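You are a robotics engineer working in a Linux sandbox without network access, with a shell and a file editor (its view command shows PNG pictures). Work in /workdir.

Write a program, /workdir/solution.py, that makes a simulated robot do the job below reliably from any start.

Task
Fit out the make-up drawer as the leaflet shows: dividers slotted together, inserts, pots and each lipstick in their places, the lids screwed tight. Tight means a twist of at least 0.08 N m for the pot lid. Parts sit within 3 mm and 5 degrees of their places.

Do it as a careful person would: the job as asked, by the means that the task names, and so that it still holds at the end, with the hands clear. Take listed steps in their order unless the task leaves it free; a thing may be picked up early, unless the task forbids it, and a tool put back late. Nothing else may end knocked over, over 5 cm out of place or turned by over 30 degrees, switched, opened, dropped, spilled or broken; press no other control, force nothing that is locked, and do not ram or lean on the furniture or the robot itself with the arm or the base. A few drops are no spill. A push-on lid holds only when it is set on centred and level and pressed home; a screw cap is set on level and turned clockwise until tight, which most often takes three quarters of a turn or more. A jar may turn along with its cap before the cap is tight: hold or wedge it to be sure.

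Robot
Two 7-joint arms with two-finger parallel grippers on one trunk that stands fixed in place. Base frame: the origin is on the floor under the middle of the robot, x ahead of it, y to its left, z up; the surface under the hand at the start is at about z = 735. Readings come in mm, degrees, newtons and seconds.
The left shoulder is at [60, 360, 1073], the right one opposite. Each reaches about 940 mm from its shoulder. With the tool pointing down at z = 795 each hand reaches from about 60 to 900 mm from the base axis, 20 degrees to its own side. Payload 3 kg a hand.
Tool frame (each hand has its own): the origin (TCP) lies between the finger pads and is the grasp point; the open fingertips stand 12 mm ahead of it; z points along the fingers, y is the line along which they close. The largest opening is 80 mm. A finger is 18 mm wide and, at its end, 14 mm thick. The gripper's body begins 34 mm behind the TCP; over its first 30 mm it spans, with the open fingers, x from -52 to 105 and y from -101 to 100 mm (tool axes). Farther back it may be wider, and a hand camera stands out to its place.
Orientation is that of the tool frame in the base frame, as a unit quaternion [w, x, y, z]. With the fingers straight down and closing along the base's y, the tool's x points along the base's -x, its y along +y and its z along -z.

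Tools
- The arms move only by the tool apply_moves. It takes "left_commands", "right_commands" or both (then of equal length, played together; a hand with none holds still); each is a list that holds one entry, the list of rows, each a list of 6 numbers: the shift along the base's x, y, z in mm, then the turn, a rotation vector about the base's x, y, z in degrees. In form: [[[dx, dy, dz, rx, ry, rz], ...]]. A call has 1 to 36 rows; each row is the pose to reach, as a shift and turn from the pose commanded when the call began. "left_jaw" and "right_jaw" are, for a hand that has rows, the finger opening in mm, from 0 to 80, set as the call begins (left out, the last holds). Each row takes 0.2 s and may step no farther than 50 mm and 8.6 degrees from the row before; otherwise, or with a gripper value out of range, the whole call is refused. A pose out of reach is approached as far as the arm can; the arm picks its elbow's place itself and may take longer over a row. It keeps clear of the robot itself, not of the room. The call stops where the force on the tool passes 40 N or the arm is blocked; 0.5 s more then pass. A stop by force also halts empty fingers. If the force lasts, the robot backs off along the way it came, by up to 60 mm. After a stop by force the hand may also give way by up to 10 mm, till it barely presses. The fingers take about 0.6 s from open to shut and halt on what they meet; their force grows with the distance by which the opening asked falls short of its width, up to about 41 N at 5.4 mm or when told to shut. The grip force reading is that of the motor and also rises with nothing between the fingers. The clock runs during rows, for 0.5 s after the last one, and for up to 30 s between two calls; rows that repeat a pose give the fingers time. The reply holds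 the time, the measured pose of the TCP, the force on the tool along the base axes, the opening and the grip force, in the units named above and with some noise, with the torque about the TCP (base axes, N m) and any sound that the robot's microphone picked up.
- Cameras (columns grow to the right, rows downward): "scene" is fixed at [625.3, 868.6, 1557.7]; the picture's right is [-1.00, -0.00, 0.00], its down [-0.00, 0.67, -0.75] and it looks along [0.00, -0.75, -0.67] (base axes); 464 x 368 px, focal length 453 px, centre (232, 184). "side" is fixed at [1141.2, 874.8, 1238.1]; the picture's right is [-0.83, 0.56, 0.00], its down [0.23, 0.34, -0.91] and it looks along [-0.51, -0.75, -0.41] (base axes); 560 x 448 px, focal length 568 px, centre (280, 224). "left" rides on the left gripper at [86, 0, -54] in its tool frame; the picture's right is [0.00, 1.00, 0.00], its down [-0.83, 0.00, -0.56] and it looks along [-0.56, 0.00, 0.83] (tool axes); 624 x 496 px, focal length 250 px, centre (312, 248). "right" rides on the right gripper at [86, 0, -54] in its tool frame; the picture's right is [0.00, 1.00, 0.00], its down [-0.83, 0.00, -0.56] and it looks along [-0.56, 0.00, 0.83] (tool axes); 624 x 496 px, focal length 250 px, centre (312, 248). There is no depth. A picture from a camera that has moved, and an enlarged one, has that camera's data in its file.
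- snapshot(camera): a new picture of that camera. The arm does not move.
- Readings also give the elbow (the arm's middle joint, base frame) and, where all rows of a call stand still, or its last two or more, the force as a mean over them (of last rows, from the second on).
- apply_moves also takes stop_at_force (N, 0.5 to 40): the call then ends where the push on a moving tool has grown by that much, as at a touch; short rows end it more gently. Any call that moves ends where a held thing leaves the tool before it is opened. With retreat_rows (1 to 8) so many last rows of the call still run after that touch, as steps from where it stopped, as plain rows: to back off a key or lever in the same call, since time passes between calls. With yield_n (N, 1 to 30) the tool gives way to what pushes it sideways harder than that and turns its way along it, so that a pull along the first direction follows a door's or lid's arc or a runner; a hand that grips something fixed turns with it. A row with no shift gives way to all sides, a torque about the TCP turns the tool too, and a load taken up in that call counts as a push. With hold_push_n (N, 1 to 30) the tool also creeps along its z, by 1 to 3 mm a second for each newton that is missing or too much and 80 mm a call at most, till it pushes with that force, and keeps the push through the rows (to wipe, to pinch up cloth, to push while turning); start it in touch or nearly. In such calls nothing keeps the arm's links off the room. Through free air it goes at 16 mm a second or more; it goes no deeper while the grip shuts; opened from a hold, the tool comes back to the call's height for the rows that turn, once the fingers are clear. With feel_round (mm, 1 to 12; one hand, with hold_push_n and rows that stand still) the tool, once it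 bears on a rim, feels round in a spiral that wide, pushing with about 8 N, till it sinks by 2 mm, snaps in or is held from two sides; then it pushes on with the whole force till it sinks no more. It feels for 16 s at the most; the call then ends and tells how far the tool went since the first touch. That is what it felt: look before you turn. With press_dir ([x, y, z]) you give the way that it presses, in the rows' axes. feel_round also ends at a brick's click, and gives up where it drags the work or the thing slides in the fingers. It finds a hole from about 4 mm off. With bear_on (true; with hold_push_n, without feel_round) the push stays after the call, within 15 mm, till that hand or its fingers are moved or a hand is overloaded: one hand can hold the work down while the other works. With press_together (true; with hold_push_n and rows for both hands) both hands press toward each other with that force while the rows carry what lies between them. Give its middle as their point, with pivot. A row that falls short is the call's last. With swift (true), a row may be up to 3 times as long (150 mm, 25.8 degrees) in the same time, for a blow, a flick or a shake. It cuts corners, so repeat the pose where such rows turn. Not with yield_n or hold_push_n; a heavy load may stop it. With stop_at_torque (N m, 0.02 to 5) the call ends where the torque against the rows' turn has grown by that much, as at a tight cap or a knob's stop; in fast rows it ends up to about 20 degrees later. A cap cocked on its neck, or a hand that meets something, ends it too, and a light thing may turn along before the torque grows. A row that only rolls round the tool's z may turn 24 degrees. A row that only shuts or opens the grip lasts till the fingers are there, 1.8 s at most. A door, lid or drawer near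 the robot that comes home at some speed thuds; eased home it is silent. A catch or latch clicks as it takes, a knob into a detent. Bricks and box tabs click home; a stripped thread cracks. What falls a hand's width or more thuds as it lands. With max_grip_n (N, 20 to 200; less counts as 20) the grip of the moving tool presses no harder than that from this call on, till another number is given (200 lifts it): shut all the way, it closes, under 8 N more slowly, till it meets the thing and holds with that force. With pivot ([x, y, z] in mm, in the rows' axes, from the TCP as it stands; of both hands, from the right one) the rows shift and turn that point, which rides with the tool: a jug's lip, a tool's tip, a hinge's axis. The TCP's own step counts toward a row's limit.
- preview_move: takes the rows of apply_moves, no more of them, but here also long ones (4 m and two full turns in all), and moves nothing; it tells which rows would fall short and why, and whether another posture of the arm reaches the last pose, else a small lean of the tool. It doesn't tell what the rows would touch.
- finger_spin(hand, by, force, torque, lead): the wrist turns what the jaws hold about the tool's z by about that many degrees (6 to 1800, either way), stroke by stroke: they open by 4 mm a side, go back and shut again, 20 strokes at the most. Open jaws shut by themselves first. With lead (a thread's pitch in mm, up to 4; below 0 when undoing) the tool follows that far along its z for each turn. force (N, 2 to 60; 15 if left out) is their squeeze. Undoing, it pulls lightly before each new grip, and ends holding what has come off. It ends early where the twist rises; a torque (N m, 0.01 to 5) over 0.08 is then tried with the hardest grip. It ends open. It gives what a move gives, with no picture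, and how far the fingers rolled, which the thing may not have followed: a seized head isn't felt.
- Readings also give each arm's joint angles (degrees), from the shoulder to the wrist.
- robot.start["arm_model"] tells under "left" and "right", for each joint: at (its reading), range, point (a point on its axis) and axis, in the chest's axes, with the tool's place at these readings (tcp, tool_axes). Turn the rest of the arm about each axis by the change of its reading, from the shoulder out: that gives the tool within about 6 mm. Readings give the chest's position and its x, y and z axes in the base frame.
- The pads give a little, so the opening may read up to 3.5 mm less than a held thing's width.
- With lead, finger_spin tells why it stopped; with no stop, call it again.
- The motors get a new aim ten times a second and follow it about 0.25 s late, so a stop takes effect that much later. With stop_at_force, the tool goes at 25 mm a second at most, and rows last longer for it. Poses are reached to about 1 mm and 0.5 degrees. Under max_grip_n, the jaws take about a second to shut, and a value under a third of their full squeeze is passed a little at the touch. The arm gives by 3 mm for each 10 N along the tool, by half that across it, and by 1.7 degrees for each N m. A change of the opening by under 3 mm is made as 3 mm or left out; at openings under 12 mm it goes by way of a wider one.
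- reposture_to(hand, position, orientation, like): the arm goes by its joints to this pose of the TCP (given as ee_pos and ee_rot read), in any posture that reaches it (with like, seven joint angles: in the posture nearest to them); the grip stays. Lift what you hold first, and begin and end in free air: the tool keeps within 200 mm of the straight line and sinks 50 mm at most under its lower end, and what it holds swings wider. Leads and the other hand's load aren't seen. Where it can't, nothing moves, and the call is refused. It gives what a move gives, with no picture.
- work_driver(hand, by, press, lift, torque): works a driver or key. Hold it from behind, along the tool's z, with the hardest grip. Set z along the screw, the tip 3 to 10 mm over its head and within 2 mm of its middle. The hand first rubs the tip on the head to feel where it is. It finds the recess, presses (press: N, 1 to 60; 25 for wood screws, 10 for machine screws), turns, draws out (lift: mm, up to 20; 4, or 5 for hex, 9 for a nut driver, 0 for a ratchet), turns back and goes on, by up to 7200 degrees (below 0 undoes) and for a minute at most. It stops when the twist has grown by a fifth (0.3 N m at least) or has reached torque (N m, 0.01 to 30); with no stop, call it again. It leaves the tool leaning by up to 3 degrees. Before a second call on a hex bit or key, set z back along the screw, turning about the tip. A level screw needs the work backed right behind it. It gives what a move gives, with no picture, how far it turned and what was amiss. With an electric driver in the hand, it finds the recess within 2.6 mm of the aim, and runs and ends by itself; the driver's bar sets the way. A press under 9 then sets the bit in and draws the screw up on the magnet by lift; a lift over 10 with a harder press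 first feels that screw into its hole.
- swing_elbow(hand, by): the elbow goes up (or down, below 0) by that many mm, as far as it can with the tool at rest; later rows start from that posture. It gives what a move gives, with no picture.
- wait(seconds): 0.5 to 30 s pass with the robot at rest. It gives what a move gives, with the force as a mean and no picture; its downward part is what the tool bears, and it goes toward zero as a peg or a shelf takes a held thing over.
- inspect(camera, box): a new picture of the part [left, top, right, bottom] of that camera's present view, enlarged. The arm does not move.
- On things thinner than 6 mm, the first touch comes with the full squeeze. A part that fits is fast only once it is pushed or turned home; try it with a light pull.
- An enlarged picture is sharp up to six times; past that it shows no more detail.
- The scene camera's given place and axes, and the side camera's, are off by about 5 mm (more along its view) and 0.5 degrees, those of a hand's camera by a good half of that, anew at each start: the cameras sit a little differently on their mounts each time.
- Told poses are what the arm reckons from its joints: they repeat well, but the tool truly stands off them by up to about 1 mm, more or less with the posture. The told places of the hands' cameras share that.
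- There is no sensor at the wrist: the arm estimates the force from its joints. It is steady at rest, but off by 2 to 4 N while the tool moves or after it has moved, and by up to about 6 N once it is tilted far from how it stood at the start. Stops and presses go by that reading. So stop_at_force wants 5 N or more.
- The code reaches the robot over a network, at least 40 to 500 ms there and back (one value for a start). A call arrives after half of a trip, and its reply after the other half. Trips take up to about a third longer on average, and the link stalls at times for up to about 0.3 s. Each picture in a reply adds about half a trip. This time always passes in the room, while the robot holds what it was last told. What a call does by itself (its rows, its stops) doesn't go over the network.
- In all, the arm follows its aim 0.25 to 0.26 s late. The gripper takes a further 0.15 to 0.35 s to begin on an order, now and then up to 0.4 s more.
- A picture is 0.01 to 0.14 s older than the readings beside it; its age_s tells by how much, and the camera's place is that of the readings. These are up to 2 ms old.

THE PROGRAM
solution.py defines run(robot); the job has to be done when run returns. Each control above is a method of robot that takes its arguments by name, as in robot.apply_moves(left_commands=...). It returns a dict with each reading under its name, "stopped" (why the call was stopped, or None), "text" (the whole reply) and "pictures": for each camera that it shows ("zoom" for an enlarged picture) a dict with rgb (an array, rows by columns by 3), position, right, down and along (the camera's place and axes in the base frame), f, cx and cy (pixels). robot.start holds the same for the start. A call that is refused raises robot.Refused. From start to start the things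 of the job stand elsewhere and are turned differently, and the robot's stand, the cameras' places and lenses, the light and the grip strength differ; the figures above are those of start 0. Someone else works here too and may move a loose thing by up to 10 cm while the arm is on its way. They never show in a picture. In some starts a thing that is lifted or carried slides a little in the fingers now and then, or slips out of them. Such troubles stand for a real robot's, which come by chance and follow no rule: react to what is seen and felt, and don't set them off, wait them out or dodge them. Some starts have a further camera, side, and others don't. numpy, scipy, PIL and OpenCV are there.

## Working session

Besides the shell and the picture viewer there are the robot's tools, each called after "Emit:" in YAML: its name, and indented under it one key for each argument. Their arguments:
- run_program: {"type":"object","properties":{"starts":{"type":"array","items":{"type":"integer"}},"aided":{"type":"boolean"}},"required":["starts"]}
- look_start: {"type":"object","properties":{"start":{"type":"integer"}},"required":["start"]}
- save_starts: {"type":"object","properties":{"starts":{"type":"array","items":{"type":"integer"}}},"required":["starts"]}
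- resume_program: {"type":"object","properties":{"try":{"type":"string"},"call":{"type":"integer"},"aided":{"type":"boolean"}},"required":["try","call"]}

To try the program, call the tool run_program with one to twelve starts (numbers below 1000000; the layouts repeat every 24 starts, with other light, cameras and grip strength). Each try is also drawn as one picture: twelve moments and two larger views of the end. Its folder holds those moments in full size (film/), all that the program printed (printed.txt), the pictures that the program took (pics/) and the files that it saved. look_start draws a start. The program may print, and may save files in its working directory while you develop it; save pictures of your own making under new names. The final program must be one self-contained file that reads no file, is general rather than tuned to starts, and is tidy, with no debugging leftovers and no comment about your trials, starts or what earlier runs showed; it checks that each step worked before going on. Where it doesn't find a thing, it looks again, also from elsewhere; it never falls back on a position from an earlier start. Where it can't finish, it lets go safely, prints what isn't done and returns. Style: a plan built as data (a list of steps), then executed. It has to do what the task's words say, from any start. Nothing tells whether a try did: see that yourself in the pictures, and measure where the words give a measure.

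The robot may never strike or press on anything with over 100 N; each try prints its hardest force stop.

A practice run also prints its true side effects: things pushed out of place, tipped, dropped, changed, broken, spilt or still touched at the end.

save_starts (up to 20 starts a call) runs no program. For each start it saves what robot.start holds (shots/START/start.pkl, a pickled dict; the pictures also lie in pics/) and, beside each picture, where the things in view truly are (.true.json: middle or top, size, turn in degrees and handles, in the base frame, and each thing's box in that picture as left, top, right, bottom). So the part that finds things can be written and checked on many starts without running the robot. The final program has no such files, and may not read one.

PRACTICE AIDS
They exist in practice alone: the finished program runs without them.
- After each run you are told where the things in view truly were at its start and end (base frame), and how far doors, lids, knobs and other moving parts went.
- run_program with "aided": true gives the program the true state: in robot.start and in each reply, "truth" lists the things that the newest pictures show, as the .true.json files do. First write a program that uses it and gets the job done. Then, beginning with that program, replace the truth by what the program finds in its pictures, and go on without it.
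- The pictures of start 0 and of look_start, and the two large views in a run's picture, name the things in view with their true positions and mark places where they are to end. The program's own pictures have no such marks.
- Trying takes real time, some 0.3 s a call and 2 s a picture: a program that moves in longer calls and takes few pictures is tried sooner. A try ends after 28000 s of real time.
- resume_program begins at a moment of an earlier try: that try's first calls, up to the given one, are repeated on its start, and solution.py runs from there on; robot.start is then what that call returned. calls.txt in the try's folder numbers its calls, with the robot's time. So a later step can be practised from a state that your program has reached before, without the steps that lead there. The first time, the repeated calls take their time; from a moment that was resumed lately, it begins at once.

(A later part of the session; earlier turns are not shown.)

Emit:
run_program:
  starts: [113,114,116,117,118,139,121,123]

```text
start 113: the program ran to its end; ended at 2112 s after 1285 calls; force stops 0; side effects: none; picture: runs/078_start113/film.png
truly, at the start (base frame, mm): make-up drawer middle [670.0, 76.0, 769.0], turned -134.0 degrees; long divider middle [900.0, 326.0, 759.0], turned -30.0 degrees; long divider middle [882.0, 295.0, 759.0], turned -30.0 degrees; short divider middle [865.0, 265.0, 759.0], turned -30.0 degrees; short divider middle [848.0, 235.0, 759.0], turned -30.0 degrees; short divider middle [831.0, 204.0, 759.0], turned -30.0 degrees; lipstick stand middle [641.0, -328.0, 755.0], turned 55.0 degrees; ring pad middle [547.0, -98.0, 755.0], turned -107.0 degrees; pin caddy middle [478.0, -30.0, 754.0], turned 8.0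 degrees; red lipstick middle [702.0, -139.0, 760.0], turned 173.0 degrees; orange lipstick middle [319.0, -128.0, 760.0], turned -53.0 degrees; black lipstick middle [413.0, 23.0, 760.0], turned 44.0 degrees; blue lipstick middle [364.0, 34.0, 760.0], turned -78.0 degrees; square pot middle [342.0, -45.0, 753.0], turned -155.0 degrees; square pot middle [401.0, -118.0, 753.0], turned 44.0 degrees; square pot middle [460.0, -165.0, 753.0], turned -137.0 degrees
truly, at the end (base frame, mm): make-up drawer middle [670.0, 76.0, 769.0], turned -134.0 degrees; long divider middle [663.0, 83.0, 755.0], turned -134.0 degrees; long divider middle [709.0, 39.0, 755.0], turned -134.0 degrees; short divider middle [642.0, 15.0, 755.0], turned -44.0 degrees; short divider middle [686.0, 61.0, 755.0], turned -44.0 degrees; short divider middle [730.0, 107.0, 755.0], turned -44.0 degrees; lipstick stand middle [755.0, 39.0, 761.0], turned -134.0 degrees; ring pad middle [664.0, 37.0, 761.0], turned -134.0 degrees; pin caddy middle [661.0, 127.0, 760.0], turned 47.0 degrees; red lipstick middle [755.0, 58.0, 772.0], turned -134.0 degrees; orange lipstick middle [736.0, 38.0, 772.0], turned -43.0 degrees; black lipstick middle [774.0, 39.0, 778.0], turned 46.0 degrees; blue lipstick middle [755.0, 20.0, 778.0], turned -43.0 degrees; square pot middle [797.0, 87.0, 759.0], turned -132.0 degrees; square pot middle [664.0, -52.0, 759.0], turned 45.0 degrees; square pot middle [704.0, 176.0, 759.0], turned -133.0 degrees
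back right pot: the pot met something on its way down
The drawer is fitted out.

start 114: the program ran to its end; ended at 1847 s after 1162 calls; force stops 0; side effects: none; picture: runs/078_start114/film.png
truly, at the start (base frame, mm): make-up drawer middle [535.0, 414.0, 769.0], turned -95.0 degrees; long divider middle [516.0, 789.0, 759.0], turned -3.0 degrees; long divider middle [514.0, 754.0, 759.0], turned -3.0 degrees; short divider middle [512.0, 719.0, 759.0], turned -3.0 degrees; short divider middle [510.0, 684.0, 759.0], turned -3.0 degrees; short divider middle [508.0, 649.0, 759.0], turned -3.0 degrees; lipstick stand middle [618.0, 204.0, 755.0], turned -87.0 degrees; ring pad middle [645.0, 109.0, 755.0], turned 146.0 degrees; pin caddy middle [530.0, 207.0, 754.0], turned -91.0 degrees; red lipstick middle [705.0, 177.0, 760.0], turned 57.0 degrees; orange lipstick middle [376.0, 216.0, 760.0], turned -88.0 degrees; black lipstick middle [345.0, 178.0, 760.0], turned 30.0 degrees; blue lipstick middle [360.0, 52.0, 760.0], turned 129.0 degrees; square pot middle [346.0, 114.0, 753.0], turned -171.0 degrees; square pot middle [427.0, 77.0, 753.0], turned -85.0 degrees; square pot middle [520.0, 116.0, 753.0], turned -68.0 degrees
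truly, at the end (base frame, mm): make-up drawer middle [538.0, 416.0, 769.0], turned -95.0 degrees; long divider middle [591.0, 411.0, 755.0], turned -95.0 degrees; long divider middle [527.0, 417.0, 755.0], turned -95.0 degrees; short divider middle [554.0, 351.0, 755.0], turned -5.0 degrees; short divider middle [559.0, 414.0, 755.0], turned -5.0 degrees; short divider middle [565.0, 478.0, 755.0], turned -5.0 degrees; lipstick stand middle [624.0, 440.0, 761.0], turned -95.0 degrees; ring pad middle [555.0, 382.0, 761.0], turned 85.0 degrees; pin caddy middle [497.0, 451.0, 760.0], turned -95.0 degrees; red lipstick middle [612.0, 455.0, 772.0], turned 85.0 degrees; orange lipstick middle [609.0, 428.0, 772.0], turned -5.0 degrees; black lipstick middle [638.0, 453.0, 778.0], turned 85.0 degrees; blue lipstick middle [636.0, 426.0, 778.0], turned 175.0 degrees; square pot middle [613.0, 313.0, 759.0], turned -96.0 degrees; square pot middle [503.0, 515.0, 759.0], turned -6.0 degrees; square pot middle [631.0, 503.0, 759.0], turned -4.0 degrees
The drawer is fitted out.

start 116: the program ran to its end; ended at 2315 s after 1259 calls; force stops 0; side effects: none; picture: runs/078_start116/film.png
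truly, at the start (base frame, mm): make-up drawer middle [688.0, 121.0, 769.0], turned -137.0 degrees; long divider middle [923.0, 358.0, 759.0], turned -45.0 degrees; long divider middle [898.0, 334.0, 759.0], turned -45.0 degrees; short divider middle [873.0, 309.0, 759.0], turned -45.0 degrees; short divider middle [848.0, 284.0, 759.0], turned -45.0 degrees; short divider middle [824.0, 259.0, 759.0], turned -45.0 degrees; lipstick stand middle [636.0, -132.0, 755.0], turned 157.0 degrees; ring pad middle [572.0, -58.0, 755.0], turned -46.0 degrees; pin caddy middle [438.0, -1.0, 754.0], turned -55.0 degrees; red lipstick middle [279.0, -5.0, 760.0], turned -34.0 degrees; orange lipstick middle [724.0, -206.0, 760.0], turned -18.0 degrees; black lipstick middle [414.0, 112.0, 760.0], turned -59.0 degrees; blue lipstick middle [428.0, 72.0, 760.0], turned -51.0 degrees; square pot middle [333.0, 24.0, 753.0], turned -138.0 degrees; square pot middle [375.0, -48.0, 753.0], turned -39.0 degrees; square pot middle [431.0, -113.0, 753.0], turned 82.0 degrees
truly, at the end (base frame, mm): make-up drawer middle [701.0, 132.0, 769.0], turned -139.0 degrees; long divider middle [694.0, 140.0, 755.0], turned 41.0 degrees; long divider middle [736.0, 92.0, 755.0], turned 41.0 degrees; short divider middle [668.0, 74.0, 755.0], turned -49.0 degrees; short divider middle [715.0, 116.0, 755.0], turned -48.0 degrees; short divider middle [763.0, 158.0, 755.0], turned -49.0 degrees; lipstick stand middle [780.0, 90.0, 761.0], turned -139.0 degrees; ring pad middle [691.0, 95.0, 761.0], turned 42.0 degrees; pin caddy middle [696.0, 184.0, 760.0], turned 42.0 degrees; red lipstick middle [781.0, 109.0, 772.0], turned 42.0 degrees; orange lipstick middle [761.0, 91.0, 772.0],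 turned -47.0 degrees; black lipstick middle [800.0, 88.0, 778.0], turned -49.0 degrees; blue lipstick middle [779.0, 71.0, 778.0], turned -48.0 degrees; square pot middle [684.0, 5.0, 759.0], turned -141.0 degrees; square pot middle [600.0, 102.0, 759.0], turned -50.0 degrees; square pot middle [827.0, 131.0, 759.0], turned 131.0 degrees
pin caddy: not where it was: pin caddy
back right lid: the pot does not end up square in its cell
back right lid: the pot does not end up square in its cell
The drawer is fitted out.

start 117: the program ran to its end; ended at 2272 s after 1245 calls; force stops 0; side effects: none; picture: runs/078_start117/film.png
truly, at the start (base frame, mm): make-up drawer middle [670.0, 59.0, 769.0], turned -135.0 degrees; long divider middle [937.0, 313.0, 759.0], turned -48.0 degrees; long divider middle [911.0, 290.0, 759.0], turned -48.0 degrees; short divider middle [885.0, 266.0, 759.0], turned -48.0 degrees; short divider middle [859.0, 243.0, 759.0], turned -48.0 degrees; short divider middle [833.0, 220.0, 759.0], turned -48.0 degrees; lipstick stand middle [587.0, -184.0, 755.0], turned 38.0 degrees; ring pad middle [529.0, -117.0, 755.0], turned -134.0 degrees; pin caddy middle [476.0, -53.0, 754.0], turned -135.0 degrees; red lipstick middle [397.0, 78.0, 760.0], turned 5.0 degrees; orange lipstick middle [413.0, -71.0, 760.0], turned 162.0 degrees; black lipstick middle [428.0, 55.0, 760.0], turned -65.0 degrees; blue lipstick middle [399.0, 20.0, 760.0], turned 141.0 degrees; square pot middle [338.0, -35.0, 753.0], turned -135.0 degrees; square pot middle [390.0, -140.0, 753.0], turned -147.0 degrees; square pot middle [537.0, -267.0, 753.0], turned 27.0 degrees
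truly, at the end (base frame, mm): make-up drawer middle [688.0, 74.0, 769.0], turned -136.0 degrees; long divider middle [681.0, 81.0, 755.0], turned -136.0 degrees; long divider middle [725.0, 35.0, 755.0], turned 44.0 degrees; short divider middle [657.0, 14.0, 755.0], turned -46.0 degrees; short divider middle [702.0, 58.0, 755.0], turned -46.0 degrees; short divider middle [749.0, 102.0, 755.0], turned -46.0 degrees; lipstick stand middle [768.0, 33.0, 761.0], turned -137.0 degrees; ring pad middle [679.0, 36.0, 761.0], turned -136.0 degrees; pin caddy middle [680.0, 126.0, 760.0], turned -136.0 degrees; red lipstick middle [769.0, 53.0, 772.0], turned 44.0 degrees; orange lipstick middle [749.0, 34.0, 772.0], turned -138.0 degrees; black lipstick middle [787.0, 32.0, 778.0], turned -44.0 degrees; blue lipstick middle [767.0, 14.0, 778.0], turned 132.0 degrees; square pot middle [676.0, -54.0, 759.0], turned -137.0 degrees; square pot middle [814.0, 79.0, 759.0], turned -136.0 degrees; square pot middle [587.0, 38.0, 759.0], turned 41.0 degrees
back left lid: the drawer has moved
The drawer is fitted out.

start 118: the program ran to its end; ended at 1869 s after 1134 calls; force stops 0; side effects: none; picture: runs/078_start118/film.png
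truly, at the start (base frame, mm): make-up drawer middle [671.0, 132.0, 769.0], turned -135.0 degrees; long divider middle [941.0, 325.0, 759.0], turned -53.0 degrees; long divider middle [913.0, 304.0, 759.0], turned -53.0 degrees; short divider middle [885.0, 283.0, 759.0], turned -53.0 degrees; short divider middle [857.0, 261.0, 759.0], turned -53.0 degrees; short divider middle [829.0, 240.0, 759.0], turned -53.0 degrees; lipstick stand middle [603.0, -127.0, 755.0], turned 35.0 degrees; ring pad middle [529.0, -17.0, 755.0], turned -148.0 degrees; pin caddy middle [438.0, 64.0, 754.0], turned -117.0 degrees; red lipstick middle [311.0, 74.0, 760.0], turned -132.0 degrees; orange lipstick middle [670.0, 407.0, 760.0], turned 36.0 degrees; black lipstick middle [386.0, 154.0, 760.0], turned 35.0 degrees; blue lipstick middle [459.0, 154.0, 760.0], turned 57.0 degrees; square pot middle [328.0, 8.0, 753.0], turned -128.0 degrees; square pot middle [413.0, -28.0, 753.0], turned -139.0 degrees; square pot middle [449.0, -118.0, 753.0], turned -125.0 degrees
truly, at the end (base frame, mm): make-up drawer middle [689.0, 148.0, 769.0], turned -137.0 degrees; long divider middle [682.0, 156.0, 755.0], turned -137.0 degrees; long divider middle [726.0, 110.0, 755.0], turned 43.0 degrees; short divider middle [658.0, 89.0, 755.0], turned -47.0 degrees; short divider middle [704.0, 133.0, 755.0], turned -47.0 degrees; short divider middle [750.0, 176.0, 755.0], turned -47.0 degrees; lipstick stand middle [770.0, 108.0, 761.0], turned -139.0 degrees; ring pad middle [681.0, 111.0, 761.0], turned -137.0 degrees; pin caddy middle [682.0, 201.0, 760.0], turned -137.0 degrees; red lipstick middle [771.0, 128.0, 772.0], turned -139.0 degrees; orange lipstick middle [751.0, 110.0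, 772.0], turned 41.0 degrees; black lipstick middle [789.0, 107.0, 778.0], turned 41.0 degrees; blue lipstick middle [769.0, 90.0, 778.0], turned 42.0 degrees; square pot middle [590.0, 114.0, 759.0], turned -137.0 degrees; square pot middle [676.0, 22.0, 759.0], turned -138.0 degrees; square pot middle [728.0, 244.0, 759.0], turned -47.0 degrees
back left lid: the drawer has moved
The drawer is fitted out.

start 139: the program ran to its end; ended at 2038 s after 1168 calls; force stops 0; side effects: none; picture: runs/078_start139/film.png
truly, at the start (base frame, mm): make-up drawer middle [526.0, 443.0, 769.0], turned -90.0 degrees; long divider middle [645.0, 798.0, 759.0], turned -16.0 degrees; long divider middle [635.0, 764.0, 759.0], turned -16.0 degrees; short divider middle [625.0, 730.0, 759.0], turned -16.0 degrees; short divider middle [616.0, 697.0, 759.0], turned -16.0 degrees; short divider middle [606.0, 663.0, 759.0], turned -16.0 degrees; lipstick stand middle [669.0, 249.0, 755.0], turned -89.0 degrees; ring pad middle [381.0, 241.0, 755.0], turned 85.0 degrees; pin caddy middle [465.0, 246.0, 754.0], turned -90.0 degrees; red lipstick middle [319.0, 321.0, 760.0], turned 172.0 degrees; orange lipstick middle [589.0, 163.0, 760.0], turned -27.0 degrees; black lipstick middle [391.0, 104.0, 760.0], turned 100.0 degrees; blue lipstick middle [584.0, 112.0, 760.0], turned 122.0 degrees; square pot middle [363.0, 159.0, 753.0], turned -92.0 degrees; square pot middle [466.0, 154.0, 753.0], turned -96.0 degrees; square pot middle [554.0, 239.0, 753.0], turned -87.0 degrees
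truly, at the end (base frame, mm): make-up drawer middle [528.0, 449.0, 769.0], turned -90.0 degrees; long divider middle [581.0, 449.0, 755.0], turned -90.0 degrees; long divider middle [518.0, 449.0, 755.0], turned -90.0 degrees; short divider middle [550.0, 385.0, 755.0], turned 0.0 degrees; short divider middle [550.0, 449.0, 755.0], turned 0.0 degrees; short divider middle [550.0, 513.0, 755.0], turned 0.0 degrees; lipstick stand middle [612.0, 480.0, 761.0], turned -90.0 degrees; ring pad middle [550.0, 416.0, 761.0], turned 90.0 degrees; pin caddy middle [485.0, 479.0, 760.0], turned 1.0 degrees; red lipstick middle [598.0, 493.0, 772.0], turned 180.0 degrees; orange lipstick middle [598.0, 467.0, 772.0], turned 0.0 degrees; black lipstick middle [625.0, 493.0, 778.0], turned 179.0 degrees; blue lipstick middle [625.0, 466.0, 778.0], turned 179.0 degrees; square pot middle [485.0, 352.0, 759.0], turned -91.0 degrees; square pot middle [485.0, 544.0, 759.0], turned -91.0 degrees; square pot middle [613.0, 352.0, 759.0], turned -91.0 degrees
back left lid: the pot does not end up square in its cell
The drawer is fitted out.

start 121: the program ran to its end; ended at 2253 s after 1395 calls; force stops 0; side effects: none; picture: runs/078_start121/film.png
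truly, at the start (base frame, mm): make-up drawer middle [691.0, 53.0, 769.0], turned -134.0 degrees; long divider middle [896.0, 331.0, 759.0], turned -53.0 degrees; long divider middle [868.0, 310.0, 759.0], turned -53.0 degrees; short divider middle [840.0, 290.0, 759.0], turned -53.0 degrees; short divider middle [812.0, 269.0, 759.0], turned -53.0 degrees; short divider middle [784.0, 248.0, 759.0], turned -53.0 degrees; lipstick stand middle [615.0, -161.0, 755.0], turned -153.0 degrees; ring pad middle [520.0, -136.0, 755.0], turned -145.0 degrees; pin caddy middle [453.0, -40.0, 754.0], turned -137.0 degrees; red lipstick middle [510.0, 127.0, 760.0], turned -113.0 degrees; orange lipstick middle [332.0, -90.0, 760.0], turned 151.0 degrees; black lipstick middle [378.0, 72.0, 760.0], turned 82.0 degrees; blue lipstick middle [663.0, -301.0, 760.0], turned 72.0 degrees; square pot middle [365.0, -24.0, 753.0], turned 50.0 degrees; square pot middle [379.0, -132.0, 753.0], turned -134.0 degrees; square pot middle [450.0, -185.0, 753.0], turned -133.0 degrees
truly, at the end (base frame, mm): make-up drawer middle [694.0, 53.0, 769.0], turned -134.0 degrees; long divider middle [687.0, 60.0, 755.0], turned -134.0 degrees; long divider middle [732.0, 15.0, 755.0], turned 46.0 degrees; short divider middle [709.0, 38.0, 755.0], turned -44.0 degrees; short divider middle [665.0, -8.0, 755.0], turned -44.0 degrees; short divider middle [754.0, 83.0, 755.0], turned -44.0 degrees; lipstick stand middle [775.0, 15.0, 761.0], turned -135.0 degrees; ring pad middle [686.0, 15.0, 761.0], turned -134.0 degrees; pin caddy middle [685.0, 104.0, 760.0], turned -44.0 degrees; red lipstick middle [775.0, 34.0, 772.0], turned -135.0 degrees; orange lipstick middle [756.0, 15.0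, 772.0], turned -134.0 degrees; black lipstick middle [795.0, 16.0, 778.0], turned 135.0 degrees; blue lipstick middle [775.0, -4.0, 778.0], turned 136.0 degrees; square pot middle [728.0, 151.0, 759.0], turned 48.0 degrees; square pot middle [686.0, -75.0, 759.0], turned -134.0 degrees; square pot middle [820.0, 61.0, 759.0], turned -134.0 degrees
front right lid: something slipped out of the left hand
The drawer is fitted out.

start 123: the program ran to its end; ended at 1976 s after 1129 calls; force stops 0; side effects: none; picture: runs/078_start123/film.png
truly, at the start (base frame, mm): make-up drawer middle [671.0, 132.0, 769.0], turned -135.0 degrees; long divider middle [852.0, 446.0, 759.0], turned -27.0 degrees; long divider middle [836.0, 415.0, 759.0], turned -27.0 degrees; short divider middle [820.0, 384.0, 759.0], turned -27.0 degrees; short divider middle [804.0, 353.0, 759.0], turned -27.0 degrees; short divider middle [788.0, 322.0, 759.0], turned -27.0 degrees; lipstick stand middle [659.0, -288.0, 755.0], turned -39.0 degrees; ring pad middle [476.0, -107.0, 755.0], turned -63.0 degrees; pin caddy middle [390.0, 99.0, 754.0], turned -126.0 degrees; red lipstick middle [528.0, 224.0, 760.0], turned -14.0 degrees; orange lipstick middle [642.0, -128.0, 760.0], turned -98.0 degrees; black lipstick middle [593.0, -81.0, 760.0], turned -99.0 degrees; blue lipstick middle [407.0, 188.0, 760.0], turned -126.0 degrees; square pot middle [324.0, 47.0, 753.0], turned -53.0 degrees; square pot middle [491.0, 10.0, 753.0], turned -125.0 degrees; square pot middle [371.0, -40.0, 753.0], turned -139.0 degrees
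truly, at the end (base frame, mm): make-up drawer middle [681.0, 140.0, 769.0], turned -135.0 degrees; long divider middle [674.0, 148.0, 755.0], turned -135.0 degrees; long divider middle [719.0, 103.0, 755.0], turned -135.0 degrees; short divider middle [651.0, 80.0, 755.0], turned -45.0 degrees; short divider middle [742.0, 170.0, 755.0], turned -45.0 degrees; short divider middle [696.0, 125.0, 755.0], turned -45.0 degrees; lipstick stand middle [763.0, 103.0, 761.0], turned -136.0 degrees; ring pad middle [673.0, 103.0, 761.0], turned 45.0 degrees; pin caddy middle [674.0, 192.0, 760.0], turned -134.0 degrees; red lipstick middle [763.0, 122.0, 772.0], turned -45.0 degrees; orange lipstick middle [743.0, 104.0, 772.0], turned -46.0 degrees; black lipstick middle [782.0, 102.0, 778.0], turned -47.0 degrees; blue lipstick middle [762.0, 84.0, 778.0], turned -136.0 degrees; square pot middle [810.0, 147.0, 759.0], turned -46.0 degrees; square pot middle [718.0, 238.0, 759.0], turned -137.0 degrees; square pot middle [672.0, 12.0, 759.0], turned -137.0 degrees
The drawer is fitted out.
```

```bash
cd /workdir && sed -n 1,175p solution.py
```

```text
"""Fit out the make-up drawer: dividers, inserts, lipsticks, pots and lids, in the leaflet's order.

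Lengths are in mm, angles in degrees, forces in newtons. Poses are 4 x 4 matrices in the base frame.
The drawer's frame lies under the middle of its floor, x to the right and y to the back as seen from the knob.
"""
import copy
import heapq
import itertools
import time
from collections import namedtuple
from contextlib import suppress
from functools import cached_property, lru_cache
from operator import itemgetter

import cv2
import numpy as np
from numpy.linalg import inv, norm
from scipy import ndimage
from scipy.optimize import least_squares
from scipy.spatial.transform import Rotation

TABLE = 735.0
HIGH = TABLE + 315
FLOOR, RIM, PANEL = 6.0, 52.3, 68.5
COLUMNS, ROWS = (-64, 0, 64), (-32, 32)
DIVIDER_HEIGHT, POT_HEIGHT = 28.0, 36.0
GRID = FLOOR + DIVIDER_HEIGHT
LID_HEIGHT, LID_RESTING, LID_SEATED, THREAD = 15.0, 30.7, 26.1, 1.9
RACK_FLOOR, RACK_RIBS, RACK_SLOTS = 10.0, 18.5, (-70, -35, 0, 35, 70)
FINGERTIP = 12.3
MOUNT_SIGMA = np.array([3, 3, 6, 0.35, 0.35, 0.35])
LOOSE_SIGMA = np.array([3, 3, 3, 6, 6, 6])

# Hue with its leeway, then the ranges of saturation and value, all after white balance.
COLOURS = {
    'pink': ((353, 24), (0.12, 0.6), (0.3, 2)), 'teal': ((183, 16), (0.25, 2), (0.05, 2)),
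    'purple': ((305, 30), (0.22, 2), (0, 0.55)), 'pale': ((50, 90), (-1, 0.18), (0.68, 2)),
    'red': ((356, 10), (0.55, 2), (0.15, 2)), 'orange': ((20, 9), (0.55, 2), (0.3, 2)),
    'blue': ((223, 14), (0.45, 2), (0.1, 2)), 'black': ((0, 400), (-1, 0.55), (-1, 0.24)),
    'gold': ((45, 13), (0.33, 2), (0.2, 2)), 'wood': ((32, 14), (0.4, 2), (0.05, 2)),
    'lit wood': ((37, 11), (0.18, 0.7), (0.58, 2)),
}


# ---------------------------------------------------------------- geometry

def frame(x=0.0, y=0.0, z=0.0, yaw=0.0):
    """An upright pose as a 4 x 4 matrix."""
    c, s = np.cos(np.radians(yaw)), np.sin(np.radians(yaw))
    return np.array([[c, -s, 0, x], [s, c, 0, y], [0, 0, 1, z], [0, 0, 0, 1.0]])


def twist(v):
    """The pose for a shift v[:3] and a rotation vector v[3:]."""
    pose = np.eye(4)
    pose[:3, :3] = Rotation.from_rotvec(v[3:], degrees=True).as_matrix()
    pose[:3, 3] = v[:3]
    return pose


def untwist(pose):
    return np.r_[pose[:3, 3], Rotation.from_matrix(pose[:3, :3]).as_rotvec(degrees=True)]


def apply(pose, points):
    return np.asarray(points, float) @ pose[:3, :3].T + pose[:3, 3]


def raised(pose, dz):
    return frame(z=dz) @ pose


def at_height(pose, z):
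    return raised(pose, z - pose[2, 3])


def wrap(angle, period=360.0):
    return (angle + period / 2) % period - period / 2


def bearing(v):
    return np.degrees(np.arctan2(v[1], v[0]))


def yaw_of(pose):
    return bearing(pose[:, 0])


def tilt_of(pose):
    return np.degrees(np.arccos(np.clip(pose[2, 2], -1, 1)))


def levelled(pose, z):
    return frame(pose[0, 3], pose[1, 3], z, yaw_of(pose))


def apart(a, b):
    """Distance over the ground between two poses."""
    return norm(a[:2, 3] - b[:2, 3])


def nearest_twin(pose, like, period):
    """Of the turns of a pose that look alike, the one nearest to another pose."""
    turn = yaw_of(inv(pose) @ like)
    return pose @ frame(yaw=turn - wrap(turn, period) if period else turn)


def tool_pose(x, y, z, heading, pitch=0.0):
    """Fingers down, the camera looking along the heading; pitch swings the fingertips that way."""
    return frame(x, y, z, heading) @ twist([0, 0, 0, 0, 180 - pitch, 0])


def heading_of(tool):
    return bearing(tool[:, 1]) - 90


# The turns that bring each side of a box to the top.
FACES = [twist([0, 0, 0, *turn]) for turn in ((0, 0, 0), (180, 0, 0), (90, 0, 0), (-90, 0, 0), (0, 90, 0), (0, -90, 0))]


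def rectangle(x0, x1, y0, y1):
    return np.array([[x0, y0], [x1, y0], [x1, y1], [x0, y1]], float)


def square(half, x=0.0, y=0.0):
    return rectangle(x - half, x + half, y - half, y + half)


def disc(radius, sides=16):
    a = np.arange(sides) * 2 * np.pi / sides
    return radius * np.c_[np.cos(a), np.sin(a)]


def outline_normals(polygon):
    d = np.roll(polygon, -1, 0) - polygon
    return np.c_[d[:, 1], -d[:, 0]] / (norm(d, axis=1, keepdims=True) + 1e-9)


def gap(a, b):
    """Clearance between two convex polygons, below zero where they overlap."""
    axes = np.vstack([outline_normals(a), outline_normals(b)])
    pa, pb = a @ axes.T, b @ axes.T
    return np.maximum(pa.min(0) - pb.max(0), pb.min(0) - pa.max(0)).max()


def hull(points):
    return cv2.convexHull(np.asarray(points, np.float32)[:, :2].copy())[:, 0].astype(float)


class Solid:
    """A convex prism: a counter-clockwise outline between two heights."""

    def __init__(self, outline, z0, z1):
        n = outline_normals(outline)
        self.planes = np.vstack([np.c_[n, np.zeros(len(n)), (n * outline).sum(1)], [0, 0, 1, z1], [0, 0, -1, -z0]])
        self.corners = np.vstack([np.c_[outline, np.full(len(outline), z)] for z in (z0, z1)])

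    def moved(self, pose):
        other = copy.copy(self)
        normals = self.planes[:, :3] @ pose[:3, :3].T
        other.planes = np.c_[normals, self.planes[:, 3] + normals @ pose[:3, 3]]
        other.corners = apply(pose, self.corners)
        return other

    def depth(self, points):
        """How far inside each point lies, below zero outside."""
        return (self.planes[:, 3] - points @ self.planes[:, :3].T).min(-1)

    def front(self, points, eye, grow=0.0):
        """The share of the way from each point to the eye at which it last leaves the solid, zero if it misses it."""
        room = self.planes[:, 3] + grow - points @ self.planes[:, :3].T
        rate = (eye - points) @ self.planes[:, :3].T
        t = room / np.where(abs(rate) < 1e-9, 1e-9, rate)
        enter = np.where(rate <= -1e-9, t, 0).max(1)
        leave = np.where(rate > -1e-9, t, 1).min(1)
```

```bash
cd /workdir && cat > tmp/ends078.txt <<'EOF'
113: make-up drawer middle [670.0, 76.0, 769.0], turned -134.0 degrees; long divider middle [663.0, 83.0, 755.0], turned -134.0 degrees; long divider middle [709.0, 39.0, 755.0], turned -134.0 degrees; short divider middle [642.0, 15.0, 755.0], turned -44.0 degrees; short divider middle [686.0, 61.0, 755.0], turned -44.0 degrees; short divider middle [730.0, 107.0, 755.0], turned -44.0 degrees; lipstick stand middle [755.0, 39.0, 761.0], turned -134.0 degrees; ring pad middle [664.0, 37.0, 761.0], turned -134.0 degrees; pin caddy middle [661.0, 127.0, 760.0], turned 47.0 degrees; red lipstick middle [755.0, 58.0, 772.0], turned -134.0 degrees; orange lipstick middle [736.0, 38.0, 772.0], turned -43.0 degrees; black lipstick middle [774.0, 39.0, 778.0], turned 46.0 degrees; blue lipstick middle [755.0, 20.0, 778.0], turned -43.0 degrees; square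 pot middle [797.0, 87.0, 759.0], turned -132.0 degrees; square pot middle [664.0, -52.0, 759.0], turned 45.0 degrees; square pot middle [704.0, 176.0, 759.0], turned -133.0 degrees
114: make-up drawer middle [538.0, 416.0, 769.0], turned -95.0 degrees; long divider middle [591.0, 411.0, 755.0], turned -95.0 degrees; long divider middle [527.0, 417.0, 755.0], turned -95.0 degrees; short divider middle [554.0, 351.0, 755.0], turned -5.0 degrees; short divider middle [559.0, 414.0, 755.0], turned -5.0 degrees; short divider middle [565.0, 478.0, 755.0], turned -5.0 degrees; lipstick stand middle [624.0, 440.0, 761.0], turned -95.0 degrees; ring pad middle [555.0, 382.0, 761.0], turned 85.0 degrees; pin caddy middle [497.0, 451.0, 760.0], turned -95.0 degrees; red lipstick middle [612.0, 455.0, 772.0], turned 85.0 degrees; orange lipstick middle [609.0, 428.0, 772.0], turned -5.0 degrees; black lipstick middle [638.0, 453.0, 778.0], turned 85.0 degrees; blue lipstick middle [636.0, 426.0, 778.0], turned 175.0 degrees; square pot middle [613.0, 313.0, 759.0], turned -96.0 degrees; square pot middle [503.0, 515.0, 759.0], turned -6.0 degrees; square pot middle [631.0, 503.0, 759.0], turned -4.0 degrees
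116: make-up drawer middle [701.0, 132.0, 769.0], turned -139.0 degrees; long divider middle [694.0, 140.0, 755.0], turned 41.0 degrees; long divider middle [736.0, 92.0, 755.0], turned 41.0 degrees; short divider middle [668.0, 74.0, 755.0], turned -49.0 degrees; short divider middle [715.0, 116.0, 755.0], turned -48.0 degrees; short divider middle [763.0, 158.0, 755.0], turned -49.0 degrees; lipstick stand middle [780.0, 90.0, 761.0], turned -139.0 degrees; ring pad middle [691.0, 95.0, 761.0], turned 42.0 degrees; pin caddy middle [696.0, 184.0, 760.0], turned 42.0 degrees; red lipstick middle [781.0, 109.0, 772.0], turned 42.0 degrees; orange lipstick middle [761.0, 91.0, 772.0], turned -47.0 degrees; black lipstick middle [800.0, 88.0, 778.0], turned -49.0 degrees; blue lipstick middle [779.0, 71.0, 778.0], turned -48.0 degrees; square pot middle [684.0, 5.0, 759.0], turned -141.0 degrees; square pot middle [600.0, 102.0, 759.0], turned -50.0 degrees; square pot middle [827.0, 131.0, 759.0], turned 131.0 degrees
117: make-up drawer middle [688.0, 74.0, 769.0], turned -136.0 degrees; long divider middle [681.0, 81.0, 755.0], turned -136.0 degrees; long divider middle [725.0, 35.0, 755.0], turned 44.0 degrees; short divider middle [657.0, 14.0, 755.0], turned -46.0 degrees; short divider middle [702.0, 58.0, 755.0], turned -46.0 degrees; short divider middle [749.0, 102.0, 755.0], turned -46.0 degrees; lipstick stand middle [768.0, 33.0, 761.0], turned -137.0 degrees; ring pad middle [679.0, 36.0, 761.0], turned -136.0 degrees; pin caddy middle [680.0, 126.0, 760.0], turned -136.0 degrees; red lipstick middle [769.0, 53.0, 772.0], turned 44.0 degrees; orange lipstick middle [749.0, 34.0, 772.0], turned -138.0 degrees; black lipstick middle [787.0, 32.0, 778.0], turned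 -44.0 degrees; blue lipstick middle [767.0, 14.0, 778.0], turned 132.0 degrees; square pot middle [676.0, -54.0, 759.0], turned -137.0 degrees; square pot middle [814.0, 79.0, 759.0], turned -136.0 degrees; square pot middle [587.0, 38.0, 759.0], turned 41.0 degrees
118: make-up drawer middle [689.0, 148.0, 769.0], turned -137.0 degrees; long divider middle [682.0, 156.0, 755.0], turned -137.0 degrees; long divider middle [726.0, 110.0, 755.0], turned 43.0 degrees; short divider middle [658.0, 89.0, 755.0], turned -47.0 degrees; short divider middle [704.0, 133.0, 755.0], turned -47.0 degrees; short divider middle [750.0, 176.0, 755.0], turned -47.0 degrees; lipstick stand middle [770.0, 108.0, 761.0], turned -139.0 degrees; ring pad middle [681.0, 111.0, 761.0], turned -137.0 degrees; pin caddy middle [682.0, 201.0, 760.0], turned -137.0 degrees; red lipstick middle [771.0, 128.0, 772.0], turned -139.0 degrees; orange lipstick middle [751.0, 110.0, 772.0], turned 41.0 degrees; black lipstick middle [789.0, 107.0, 778.0], turned 41.0 degrees; blue lipstick middle [769.0, 90.0, 778.0], turned 42.0 degrees; square pot middle [590.0, 114.0, 759.0], turned -137.0 degrees; square pot middle [676.0, 22.0, 759.0], turned -138.0 degrees; square pot middle [728.0, 244.0, 759.0], turned -47.0 degrees
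139: make-up drawer middle [528.0, 449.0, 769.0], turned -90.0 degrees; long divider middle [581.0, 449.0, 755.0], turned -90.0 degrees; long divider middle [518.0, 449.0, 755.0], turned -90.0 degrees; short divider middle [550.0, 385.0, 755.0], turned 0.0 degrees; short divider middle [550.0, 449.0, 755.0], turned 0.0 degrees; short divider middle [550.0, 513.0, 755.0], turned 0.0 degrees; lipstick stand middle [612.0, 480.0, 761.0], turned -90.0 degrees; ring pad middle [550.0, 416.0, 761.0], turned 90.0 degrees; pin caddy middle [485.0, 479.0, 760.0], turned 1.0 degrees; red lipstick middle [598.0, 493.0, 772.0], turned 180.0 degrees; orange lipstick middle [598.0, 467.0, 772.0], turned 0.0 degrees; black lipstick middle [625.0, 493.0, 778.0], turned 179.0 degrees; blue lipstick middle [625.0, 466.0, 778.0], turned 179.0 degrees; square pot middle [485.0, 352.0, 759.0], turned -91.0 degrees; square pot middle [485.0, 544.0, 759.0], turned -91.0 degrees; square pot middle [613.0, 352.0, 759.0], turned -91.0 degrees
121: make-up drawer middle [694.0, 53.0, 769.0], turned -134.0 degrees; long divider middle [687.0, 60.0, 755.0], turned -134.0 degrees; long divider middle [732.0, 15.0, 755.0], turned 46.0 degrees; short divider middle [709.0, 38.0, 755.0], turned -44.0 degrees; short divider middle [665.0, -8.0, 755.0], turned -44.0 degrees; short divider middle [754.0, 83.0, 755.0], turned -44.0 degrees; lipstick stand middle [775.0, 15.0, 761.0], turned -135.0 degrees; ring pad middle [686.0, 15.0, 761.0], turned -134.0 degrees; pin caddy middle [685.0, 104.0, 760.0], turned -44.0 degrees; red lipstick middle [775.0, 34.0, 772.0], turned -135.0 degrees; orange lipstick middle [756.0, 15.0, 772.0], turned -134.0 degrees; black lipstick middle [795.0, 16.0, 778.0], turned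 135.0 degrees; blue lipstick middle [775.0, -4.0, 778.0], turned 136.0 degrees; square pot middle [728.0, 151.0, 759.0], turned 48.0 degrees; square pot middle [686.0, -75.0, 759.0], turned -134.0 degrees; square pot middle [820.0, 61.0, 759.0], turned -134.0 degrees
123: make-up drawer middle [681.0, 140.0, 769.0], turned -135.0 degrees; long divider middle [674.0, 148.0, 755.0], turned -135.0 degrees; long divider middle [719.0, 103.0, 755.0], turned -135.0 degrees; short divider middle [651.0, 80.0, 755.0], turned -45.0 degrees; short divider middle [742.0, 170.0, 755.0], turned -45.0 degrees; short divider middle [696.0, 125.0, 755.0], turned -45.0 degrees; lipstick stand middle [763.0, 103.0, 761.0], turned -136.0 degrees; ring pad middle [673.0, 103.0, 761.0], turned 45.0 degrees; pin caddy middle [674.0, 192.0, 760.0], turned -134.0 degrees; red lipstick middle [763.0, 122.0, 772.0], turned -45.0 degrees; orange lipstick middle [743.0, 104.0, 772.0], turned -46.0 degrees; black lipstick middle [782.0, 102.0, 778.0], turned -47.0 degrees; blue lipstick middle [762.0, 84.0, 778.0], turned -136.0 degrees; square pot middle [810.0, 147.0, 759.0], turned -46.0 degrees; square pot middle [718.0, 238.0, 759.0], turned -137.0 degrees; square pot middle [672.0, 12.0, 759.0], turned -137.0 degrees
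EOF
python3 tmp/ends.py tmp/ends078.txt; grep -n "PITCH\|CELL" solution.py | head -30
```

```text
113 lips((0.5), -1):1.4/0 ring((-0.5), 0):1.1/0 pin((0.5), 1):1.5/1 red(1, 1):0.4/0 oran(-1, 1):0.7/1 blac(1, -1):0.4/0 blue(-1, -1):0.4/1 squa((1.5), -1):1.6/2 squa((-1.5), -1):1.8/-1 squa((1.5), 1):3.1/1
114 lips((0.5), -1):1.4/0 ring((-0.5), 0):1.5/0 pin((0.5), 1):1.6/0 red(1, 1):0.5/0 oran(-1, 1):0.5/0 blac(1, -1):1.0/0 blue(-1, -1):0.8/0 squa((-1.5), -1):1.4/-1 squa((1.5), 1):1.1/-1 squa((1.5), -1):0.7/1
116 lips((0.5), -1):1.3/0 ring((-0.5), 0):0.3/1 pin((0.5), 1):1.4/1 red(1, 1):0.3/1 oran(-1, 1):0.3/2 blac(1, -1):1.1/0 blue(-1, -1):0.3/1 squa((-1.5), -1):1.4/-2 squa((-1.5), 1):1.9/-1 squa((1.5), -1):1.9/0
117 lips((0.5), -1):2.2/-1 ring((-0.5), 0):0.9/0 pin((0.5), 1):1.7/0 red(1, 1):1.0/0 oran(-1, 1):0.7/-2 blac(1, -1):0.7/2 blue(-1, -1):0.7/-2 squa((-1.5), -1):2.1/-1 squa((1.5), -1):1.8/0 squa((-1.5), 1):3.0/-3
118 lips((0.5), -1):0.7/-2 ring((-0.5), 0):0.2/0 pin((0.5), 1):1.6/0 red(1, 1):0.9/-2 oran(-1, 1):1.4/-2 blac(1, -1):0.5/-2 blue(-1, -1):1.3/-1 squa((-1.5), 1):0.9/0 squa((-1.5), -1):2.2/-1 squa((1.5), 1):2.1/0
139 lips((0.5), -1):1.6/0 ring((-0.5), 0):1.2/0 pin((0.5), 1):2.2/1 red(1, 1):0.7/0 oran(-1, 1):0.7/0 blac(1, -1):0.8/-1 blue(-1, -1):0.7/-1 squa((-1.5), 1):2.0/-1 squa((1.5), 1):1.3/-1 squa((-1.5), -1):1.6/-1
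121 lips((0.5), -1):2.4/-1 ring((-0.5), 0):1.3/0 pin((0.5), 1):1.2/0 red(1, 1):0.4/-1 oran(-1, 1):0.4/0 blac(1, -1):1.1/-1 blue(-1, -1):0.4/0 squa((1.5), 1):2.4/2 squa((-1.5), -1):2.5/0 squa((1.5), -1):1.6/0
123 lips((0.5), -1):0.9/-1 ring((-0.5), 0):0.9/0 pin((0.5), 1):0.7/1 red(1, 1):0.2/0 oran(-1, 1):1.2/-1 blac(1, -1):1.0/-2 blue(-1, -1):1.0/-1 squa((1.5), -1):1.2/-1 squa((1.5), 1):1.3/-2 squa((-1.5), -1):1.8/-2
```

```bash
cd /workdir && grep -n "COLUMNS\|ROWS\|def cell\|def pot\|def drawer\|def in_cell" solution.py | head -20; sed -n 215,330p solution.py
```

```text
25:COLUMNS, ROWS = (-64, 0, 64), (-32, 32)
264:def drawer_shape():
268:    mouths = [frame(x, 94 * s, 0, 90 * s) for x in COLUMNS for s in (-1, 1)]
269:    mouths += [frame(126 * s, y, 0, 90 - 90 * s) for y in ROWS for s in (-1, 1)]
331:def pot_shape():
430:LONG = Kind('long divider', divider_shape(129.5, COLUMNS, np.eye(4)), 180, None,
432:SHORT = Kind('short divider', divider_shape(97.5, ROWS, twist([0, 0, DIVIDER_HEIGHT, 180, 0, 0])), 180, None,
853:    notches, edge, inward = (COLUMNS, DIVIDER_HEIGHT, -1) if kind is LONG else (ROWS, 0, 1)
2364:def cell(x, y):
            samples += [(a + share * (b - a), (b - a) / length, bulge) for share in shares]
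        self.points, self.tangents, self.bulges = np.reshape(samples, (-1, 3, 3)).transpose(1, 0, 2)
        self.plain = self

    @cached_property
    def skin(self):
        """Points spread over the body's surface, and the area that each stands for as seen along each axis."""
        counts = np.maximum(2, np.rint(self.size / ((self.size.prod() / self.size).sum() / 130) ** 0.5)).astype(int)
        points, areas = [], []
        for axis in np.eye(3):
            ticks = [((np.arange(count) + 0.5) / count - 0.5) * size for size, count in zip(self.size, counts)]
            for foot in itertools.product(*[[0] if along else tick for tick, along in zip(ticks, axis)]):
                line = self.middle + foot + np.linspace(-0.5, 0.5, 60)[:, None] * axis * self.size
                inside = line[self.depth(np.eye(4), line) > -0.01]
                points += [*inside[:1], *inside[-1:]]
                areas += [axis * (self.size / counts).prod() / (self.size / counts)] * (len(points) - len(areas))
        return np.array(points), np.array(areas)

    def plus(self, other, pose):
        """This shape with another one set into it."""
        both = Shape(self.solids + [s.moved(pose) for s in other.solids])
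        both.points = np.vstack([self.points, apply(pose, other.points)])
        both.tangents = np.vstack([self.tangents, other.tangents @ pose[:3, :3].T])
        both.bulges = np.vstack([self.bulges, other.bulges @ pose[:3, :3].T])
        return both

    def seen_from(self, pose, eye):
        """Where the edge points appear: a rounded edge that forms the outline is seen where the view grazes it."""
        side = np.cross(self.tangents, self.points - apply(inv(pose), eye))
        side /= norm(side, axis=1, keepdims=True)
        lean, radius = (side * self.bulges).sum(1, keepdims=True), norm(self.bulges, axis=1, keepdims=True)
        grazed = (abs(lean) > 0.707 * radius) | (radius > 3)
        return apply(pose, self.points + grazed * (np.sign(lean) * radius * side - self.bulges))

    def hides(self, pose, points, eye, grow):
        back = inv(pose)
        points, eye = apply(back, points), apply(back, eye)
        return np.any([s.front(points, eye, grow) > 0 for s in self.solids], axis=0)

    def depth(self, pose, points):
        points = apply(inv(pose), points)
        return np.max([s.depth(points) for s in self.solids], axis=0)

    def footprint(self, pose):
        return hull(apply(pose, self.corners))


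# ---------------------------------------------------------------- the things (origins under their middles)

def drawer_shape():
    inner, outer = rectangle(-126, 126, -94, 94), rectangle(-138, 138, -106, 106)
    panel, knob = rectangle(-148, 148, -120, -106), rectangle(-12, 12, -148, -120)
    edges = ring(inner, FLOOR) + ring(inner, RIM) + ring(outer, RIM)[1:] + ring(panel, PANEL)
    mouths = [frame(x, 94 * s, 0, 90 * s) for x in COLUMNS for s in (-1, 1)]
    mouths += [frame(126 * s, y, 0, 90 - 90 * s) for y in ROWS for s in (-1, 1)]
    for mouth in mouths:
        sides = posts([(0, -2.35), (0, 2.35)], FLOOR, RIM) + ring(rectangle(0, 4.2, -2.35, 2.35), RIM)[:3]
        edges += [apply(mouth, side) for side in sides]
    walls = [rectangle(-138, -126, -106, 106), rectangle(126, 138, -106, 106),
             rectangle(-126, 126, 94, 106), rectangle(-126, 126, -106, -94)]
    solids = [Solid(w, 0, RIM - 0.01) for w in walls] + [Solid(panel, 0, PANEL), Solid(inner, 0, FLOOR)]
    solids.append(Solid(knob, 22, 46))
    return Shape(solids, edges, 4.0)


def divider_shape(half, notches, pose):
    """A plate with notches half way down from its upper edge, turned to a pose."""
    ends = [-half] + [x + s * 2.25 for x in notches for s in (-1, 1)] + [half]
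    lines = [((1.2 - half, 0), (half - 1.2, 0))] + [((x, 1.2), (x, 14)) for x in (-half, half)]
    lines += [((x - 2.25, 13.5), (x + 2.25, 13.5)) for x in notches]
    corners = [(-half, 1.2), (half, 1.2), (1.2 - half, 0), (half - 1.2, 0)]
    solids = [Solid(rectangle(-half, half, -2, 2), 0, 13.5)]
    for x0, x1 in zip(ends[::2], ends[1::2]):
        lines += [((x0 + 1.2, 28), (x1 - 1.2, 28)), ((x0, 14), (x0, 26)), ((x1, 14), (x1, 26))]
        corners += [(x0 + 1.2, 28), (x1 - 1.2, 28), (x0, 26.6), (x1, 26.6)]
        solids.append(Solid(rectangle(x0, x1, -2, 2), 13, DIVIDER_HEIGHT))
    edges = [((x0, y, z0), (x1, y, z1)) for (x0, z0), (x1, z1) in lines for y in (-2, 2)]
    tips = [((x, y, z), (x, y + 0.3, z)) for x, z in corners for y in np.arange(-1.2, 1.1, 0.3)]
    shape, plain = (Shape([s.moved(pose) for s in solids], apply(pose, lines), 4.0) for lines in (edges + tips, edges))
    shape.plain = plain
    return shape


def rack_shape():
    base = rectangle(-65, 65, -84.5, 84.5)
    ribs = [rectangle(-65, 65, y - 8.4, y + 8.4) for y in RACK_SLOTS]
    edges = ring(base, 0) + ring(base, RACK_FLOOR) + [e for rib in ribs for e in ring(rib, RACK_RIBS)]
    return Shape([Solid(base, 0, RACK_FLOOR)] + [Solid(rib, 0, RACK_RIBS) for rib in ribs], edges, 4.0)


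def stand_shape():
    low, high = rectangle(-28.3, 28.3, -28.3, 0), rectangle(-28.3, 28.3, 0, 28.3)
    edges = ring(square(28.3), 0.3) + ring(high, 39.7) + [e for k, e in enumerate(ring(low, 32.8)) if k != 2]
    edges += posts(low[:2], 0, 33) + posts(high[2:], 0, 40)
    for x, y in itertools.product((-13.5, 13.5), repeat=2):
        edges += ring(square(9.15, x, y), 40 if y > 0 else 33)
    return Shape([Solid(low, 0, 32.8), Solid(high, 0, 39.7)], edges)


def caddy_shape():
    edges = ring(square(28.3), 0.3) + ring(square(28.3), 37.4) + ring(square(25.5), 37.4) + posts(square(27.8), 0, 38)
    return Shape([Solid(square(27.8), 0, 37.4)], edges)


def pad_shape():
    body, edges = rounded(square(28.5), 0, 32.2, 1.5)
    solids, angles = [body], np.linspace(0.3, np.pi - 0.3, 7)
    for y, side in itertools.product((-18.4, 0, 18.4), (-1, 1)):
        for x, radius in ((27.5, 7.2), (25.5, 9.2)):
            arc = [(side * x, y + radius * np.cos(a), 32 + radius * np.sin(a)) for a in angles]
            edges += zip(arc, arc[1:])
        edges.append(((-25.5, y + 9.2 * side, 32), (25.5, y + 9.2 * side, 32), (0, 9.2 * side, 0)))
    solids += [Solid(disc(9.2, 12), -25.5, 25.5).moved(twist([0, y, 32, 0, 90, 0])) for y in (-18.4, 0, 18.4)]
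    return Shape(solids, edges)
```

```bash
cd /workdir && sed -n '/^# -* the plan/,$p' solution.py | head -150; grep -n "^# ---" solution.py
```

```text
# ---------------------------------------------------------------- the plan, in the leaflet's order

# needs: the parts that have to be in their places before the step.
Step = namedtuple('Step', 'action part needs kind place', defaults=((), None, None))
ATTEMPTS, COMPUTING_TIME = 8, 1500


def grooves(x, y, yaw, aside, drop=0):
    return Place('drawer', frame(x, y, FLOOR, yaw), RIM, aside, drop)


def cell(x, y):
    return Place('drawer', frame(x, y, FLOOR), GRID, (-2.5 * np.sign(x) * (abs(x) > 90), -2.5 * np.sign(y)))


def hole(x, y):
    return Place('lipstick stand', frame(x, y, 12 if y > 0 else 6), 40 if y > 0 else 33)


def closing(pot, lid, place):
    """The steps that close a pot in its place."""
    return [Step(Job.fit_in, lid, [pot], LID, Place(pot, frame(z=LID_RESTING), POT_HEIGHT)),
            *[Step(action, lid, [lid], LID, place) for action in (Job.screw_down, Job.tighten, Job.square_up)]]


LONGS = {'back long divider': 32, 'front long divider': -32}
SHORTS = {'left short divider': -64, 'middle short divider': 0, 'right short divider': 64}
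INSERTS = ((CADDY, -32, -64), (PAD, 32, 0), (STAND, -32, 64))
LIPSTICKS = ((RED, -13.5, -13.5), (ORANGE, 13.5, -13.5), (BLACK, -13.5, 13.5), (BLUE, 13.5, 13.5))
CORNERS = {'back left': (-96, 64), 'back right': (96, 64), 'front left': (-96, -64), 'front right': (96, -64)}
PLAN = [
    Step(Job.survey_table, 'drawer'),
    *[Step(Job.fit_in, part, ['drawer'], LONG, grooves(0, y, 0, (0, 8))) for part, y in LONGS.items()],
    # A short divider is let go just before the notches interlock, so that it can find its own way into them.
    *[Step(Job.fit_in, part, LONGS, SHORT, grooves(x, 0, 90, (8, 0), 15)) for part, x in SHORTS.items()],
    *[Step(Job.fit_in, kind.name, SHORTS, kind, cell(x, y)) for kind, x, y in INSERTS],
    *[Step(Job.fit_in, kind.name, [STAND.name], kind, hole(x, y)) for kind, x, y in LIPSTICKS],
    *[Step(Job.fit_in, f'{corner} pot', SHORTS, POT, cell(*xy)) for corner, xy in CORNERS.items()],
    *[step for corner, xy in CORNERS.items() for step in closing(f'{corner} pot', f'{corner} lid', cell(*xy))],
    Step(Job.look_over, 'drawer', ['drawer']),
]


def run(robot):
    job, attempts = Job(robot), [0] * len(PLAN)
    for _ in within(COMPUTING_TIME, itertools.count()):
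        ready = [k for k, step in enumerate(PLAN) if (step.action, step.part) not in job.done
                 and attempts[k] < ATTEMPTS and all(part in job.parts for part in step.needs)]
        if not ready:
            break
        job.attempt(PLAN[ready[0]], attempts[ready[0]] > 0)
        attempts[ready[0]] += 1
    for arm in job.arms:
        with suppress(Trouble, robot.Refused):
            job.park(arm)
    left = dict.fromkeys(step.part for step in PLAN if (step.action, step.part) not in job.done)
    print('Not done: ' + ', '.join(left) if left else 'The drawer is fitted out.')
45:# ---------------------------------------------------------------- geometry
262:# ---------------------------------------------------------------- the things (origins under their middles)
452:# ---------------------------------------------------------------- pictures and edge fitting
663:# ---------------------------------------------------------------- finding things
769:# ---------------------------------------------------------------- finding a thing however it lies
946:# ---------------------------------------------------------------- one arm
1119:# ---------------------------------------------------------------- what is where
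1461:# ---------------------------------------------------------------- picking and placing
1855:# ---------------------------------------------------------------- turning things over, from hand to hand
1972:# ---------------------------------------------------------------- the job
2353:# ---------------------------------------------------------------- the plan, in the leaflet's order
```

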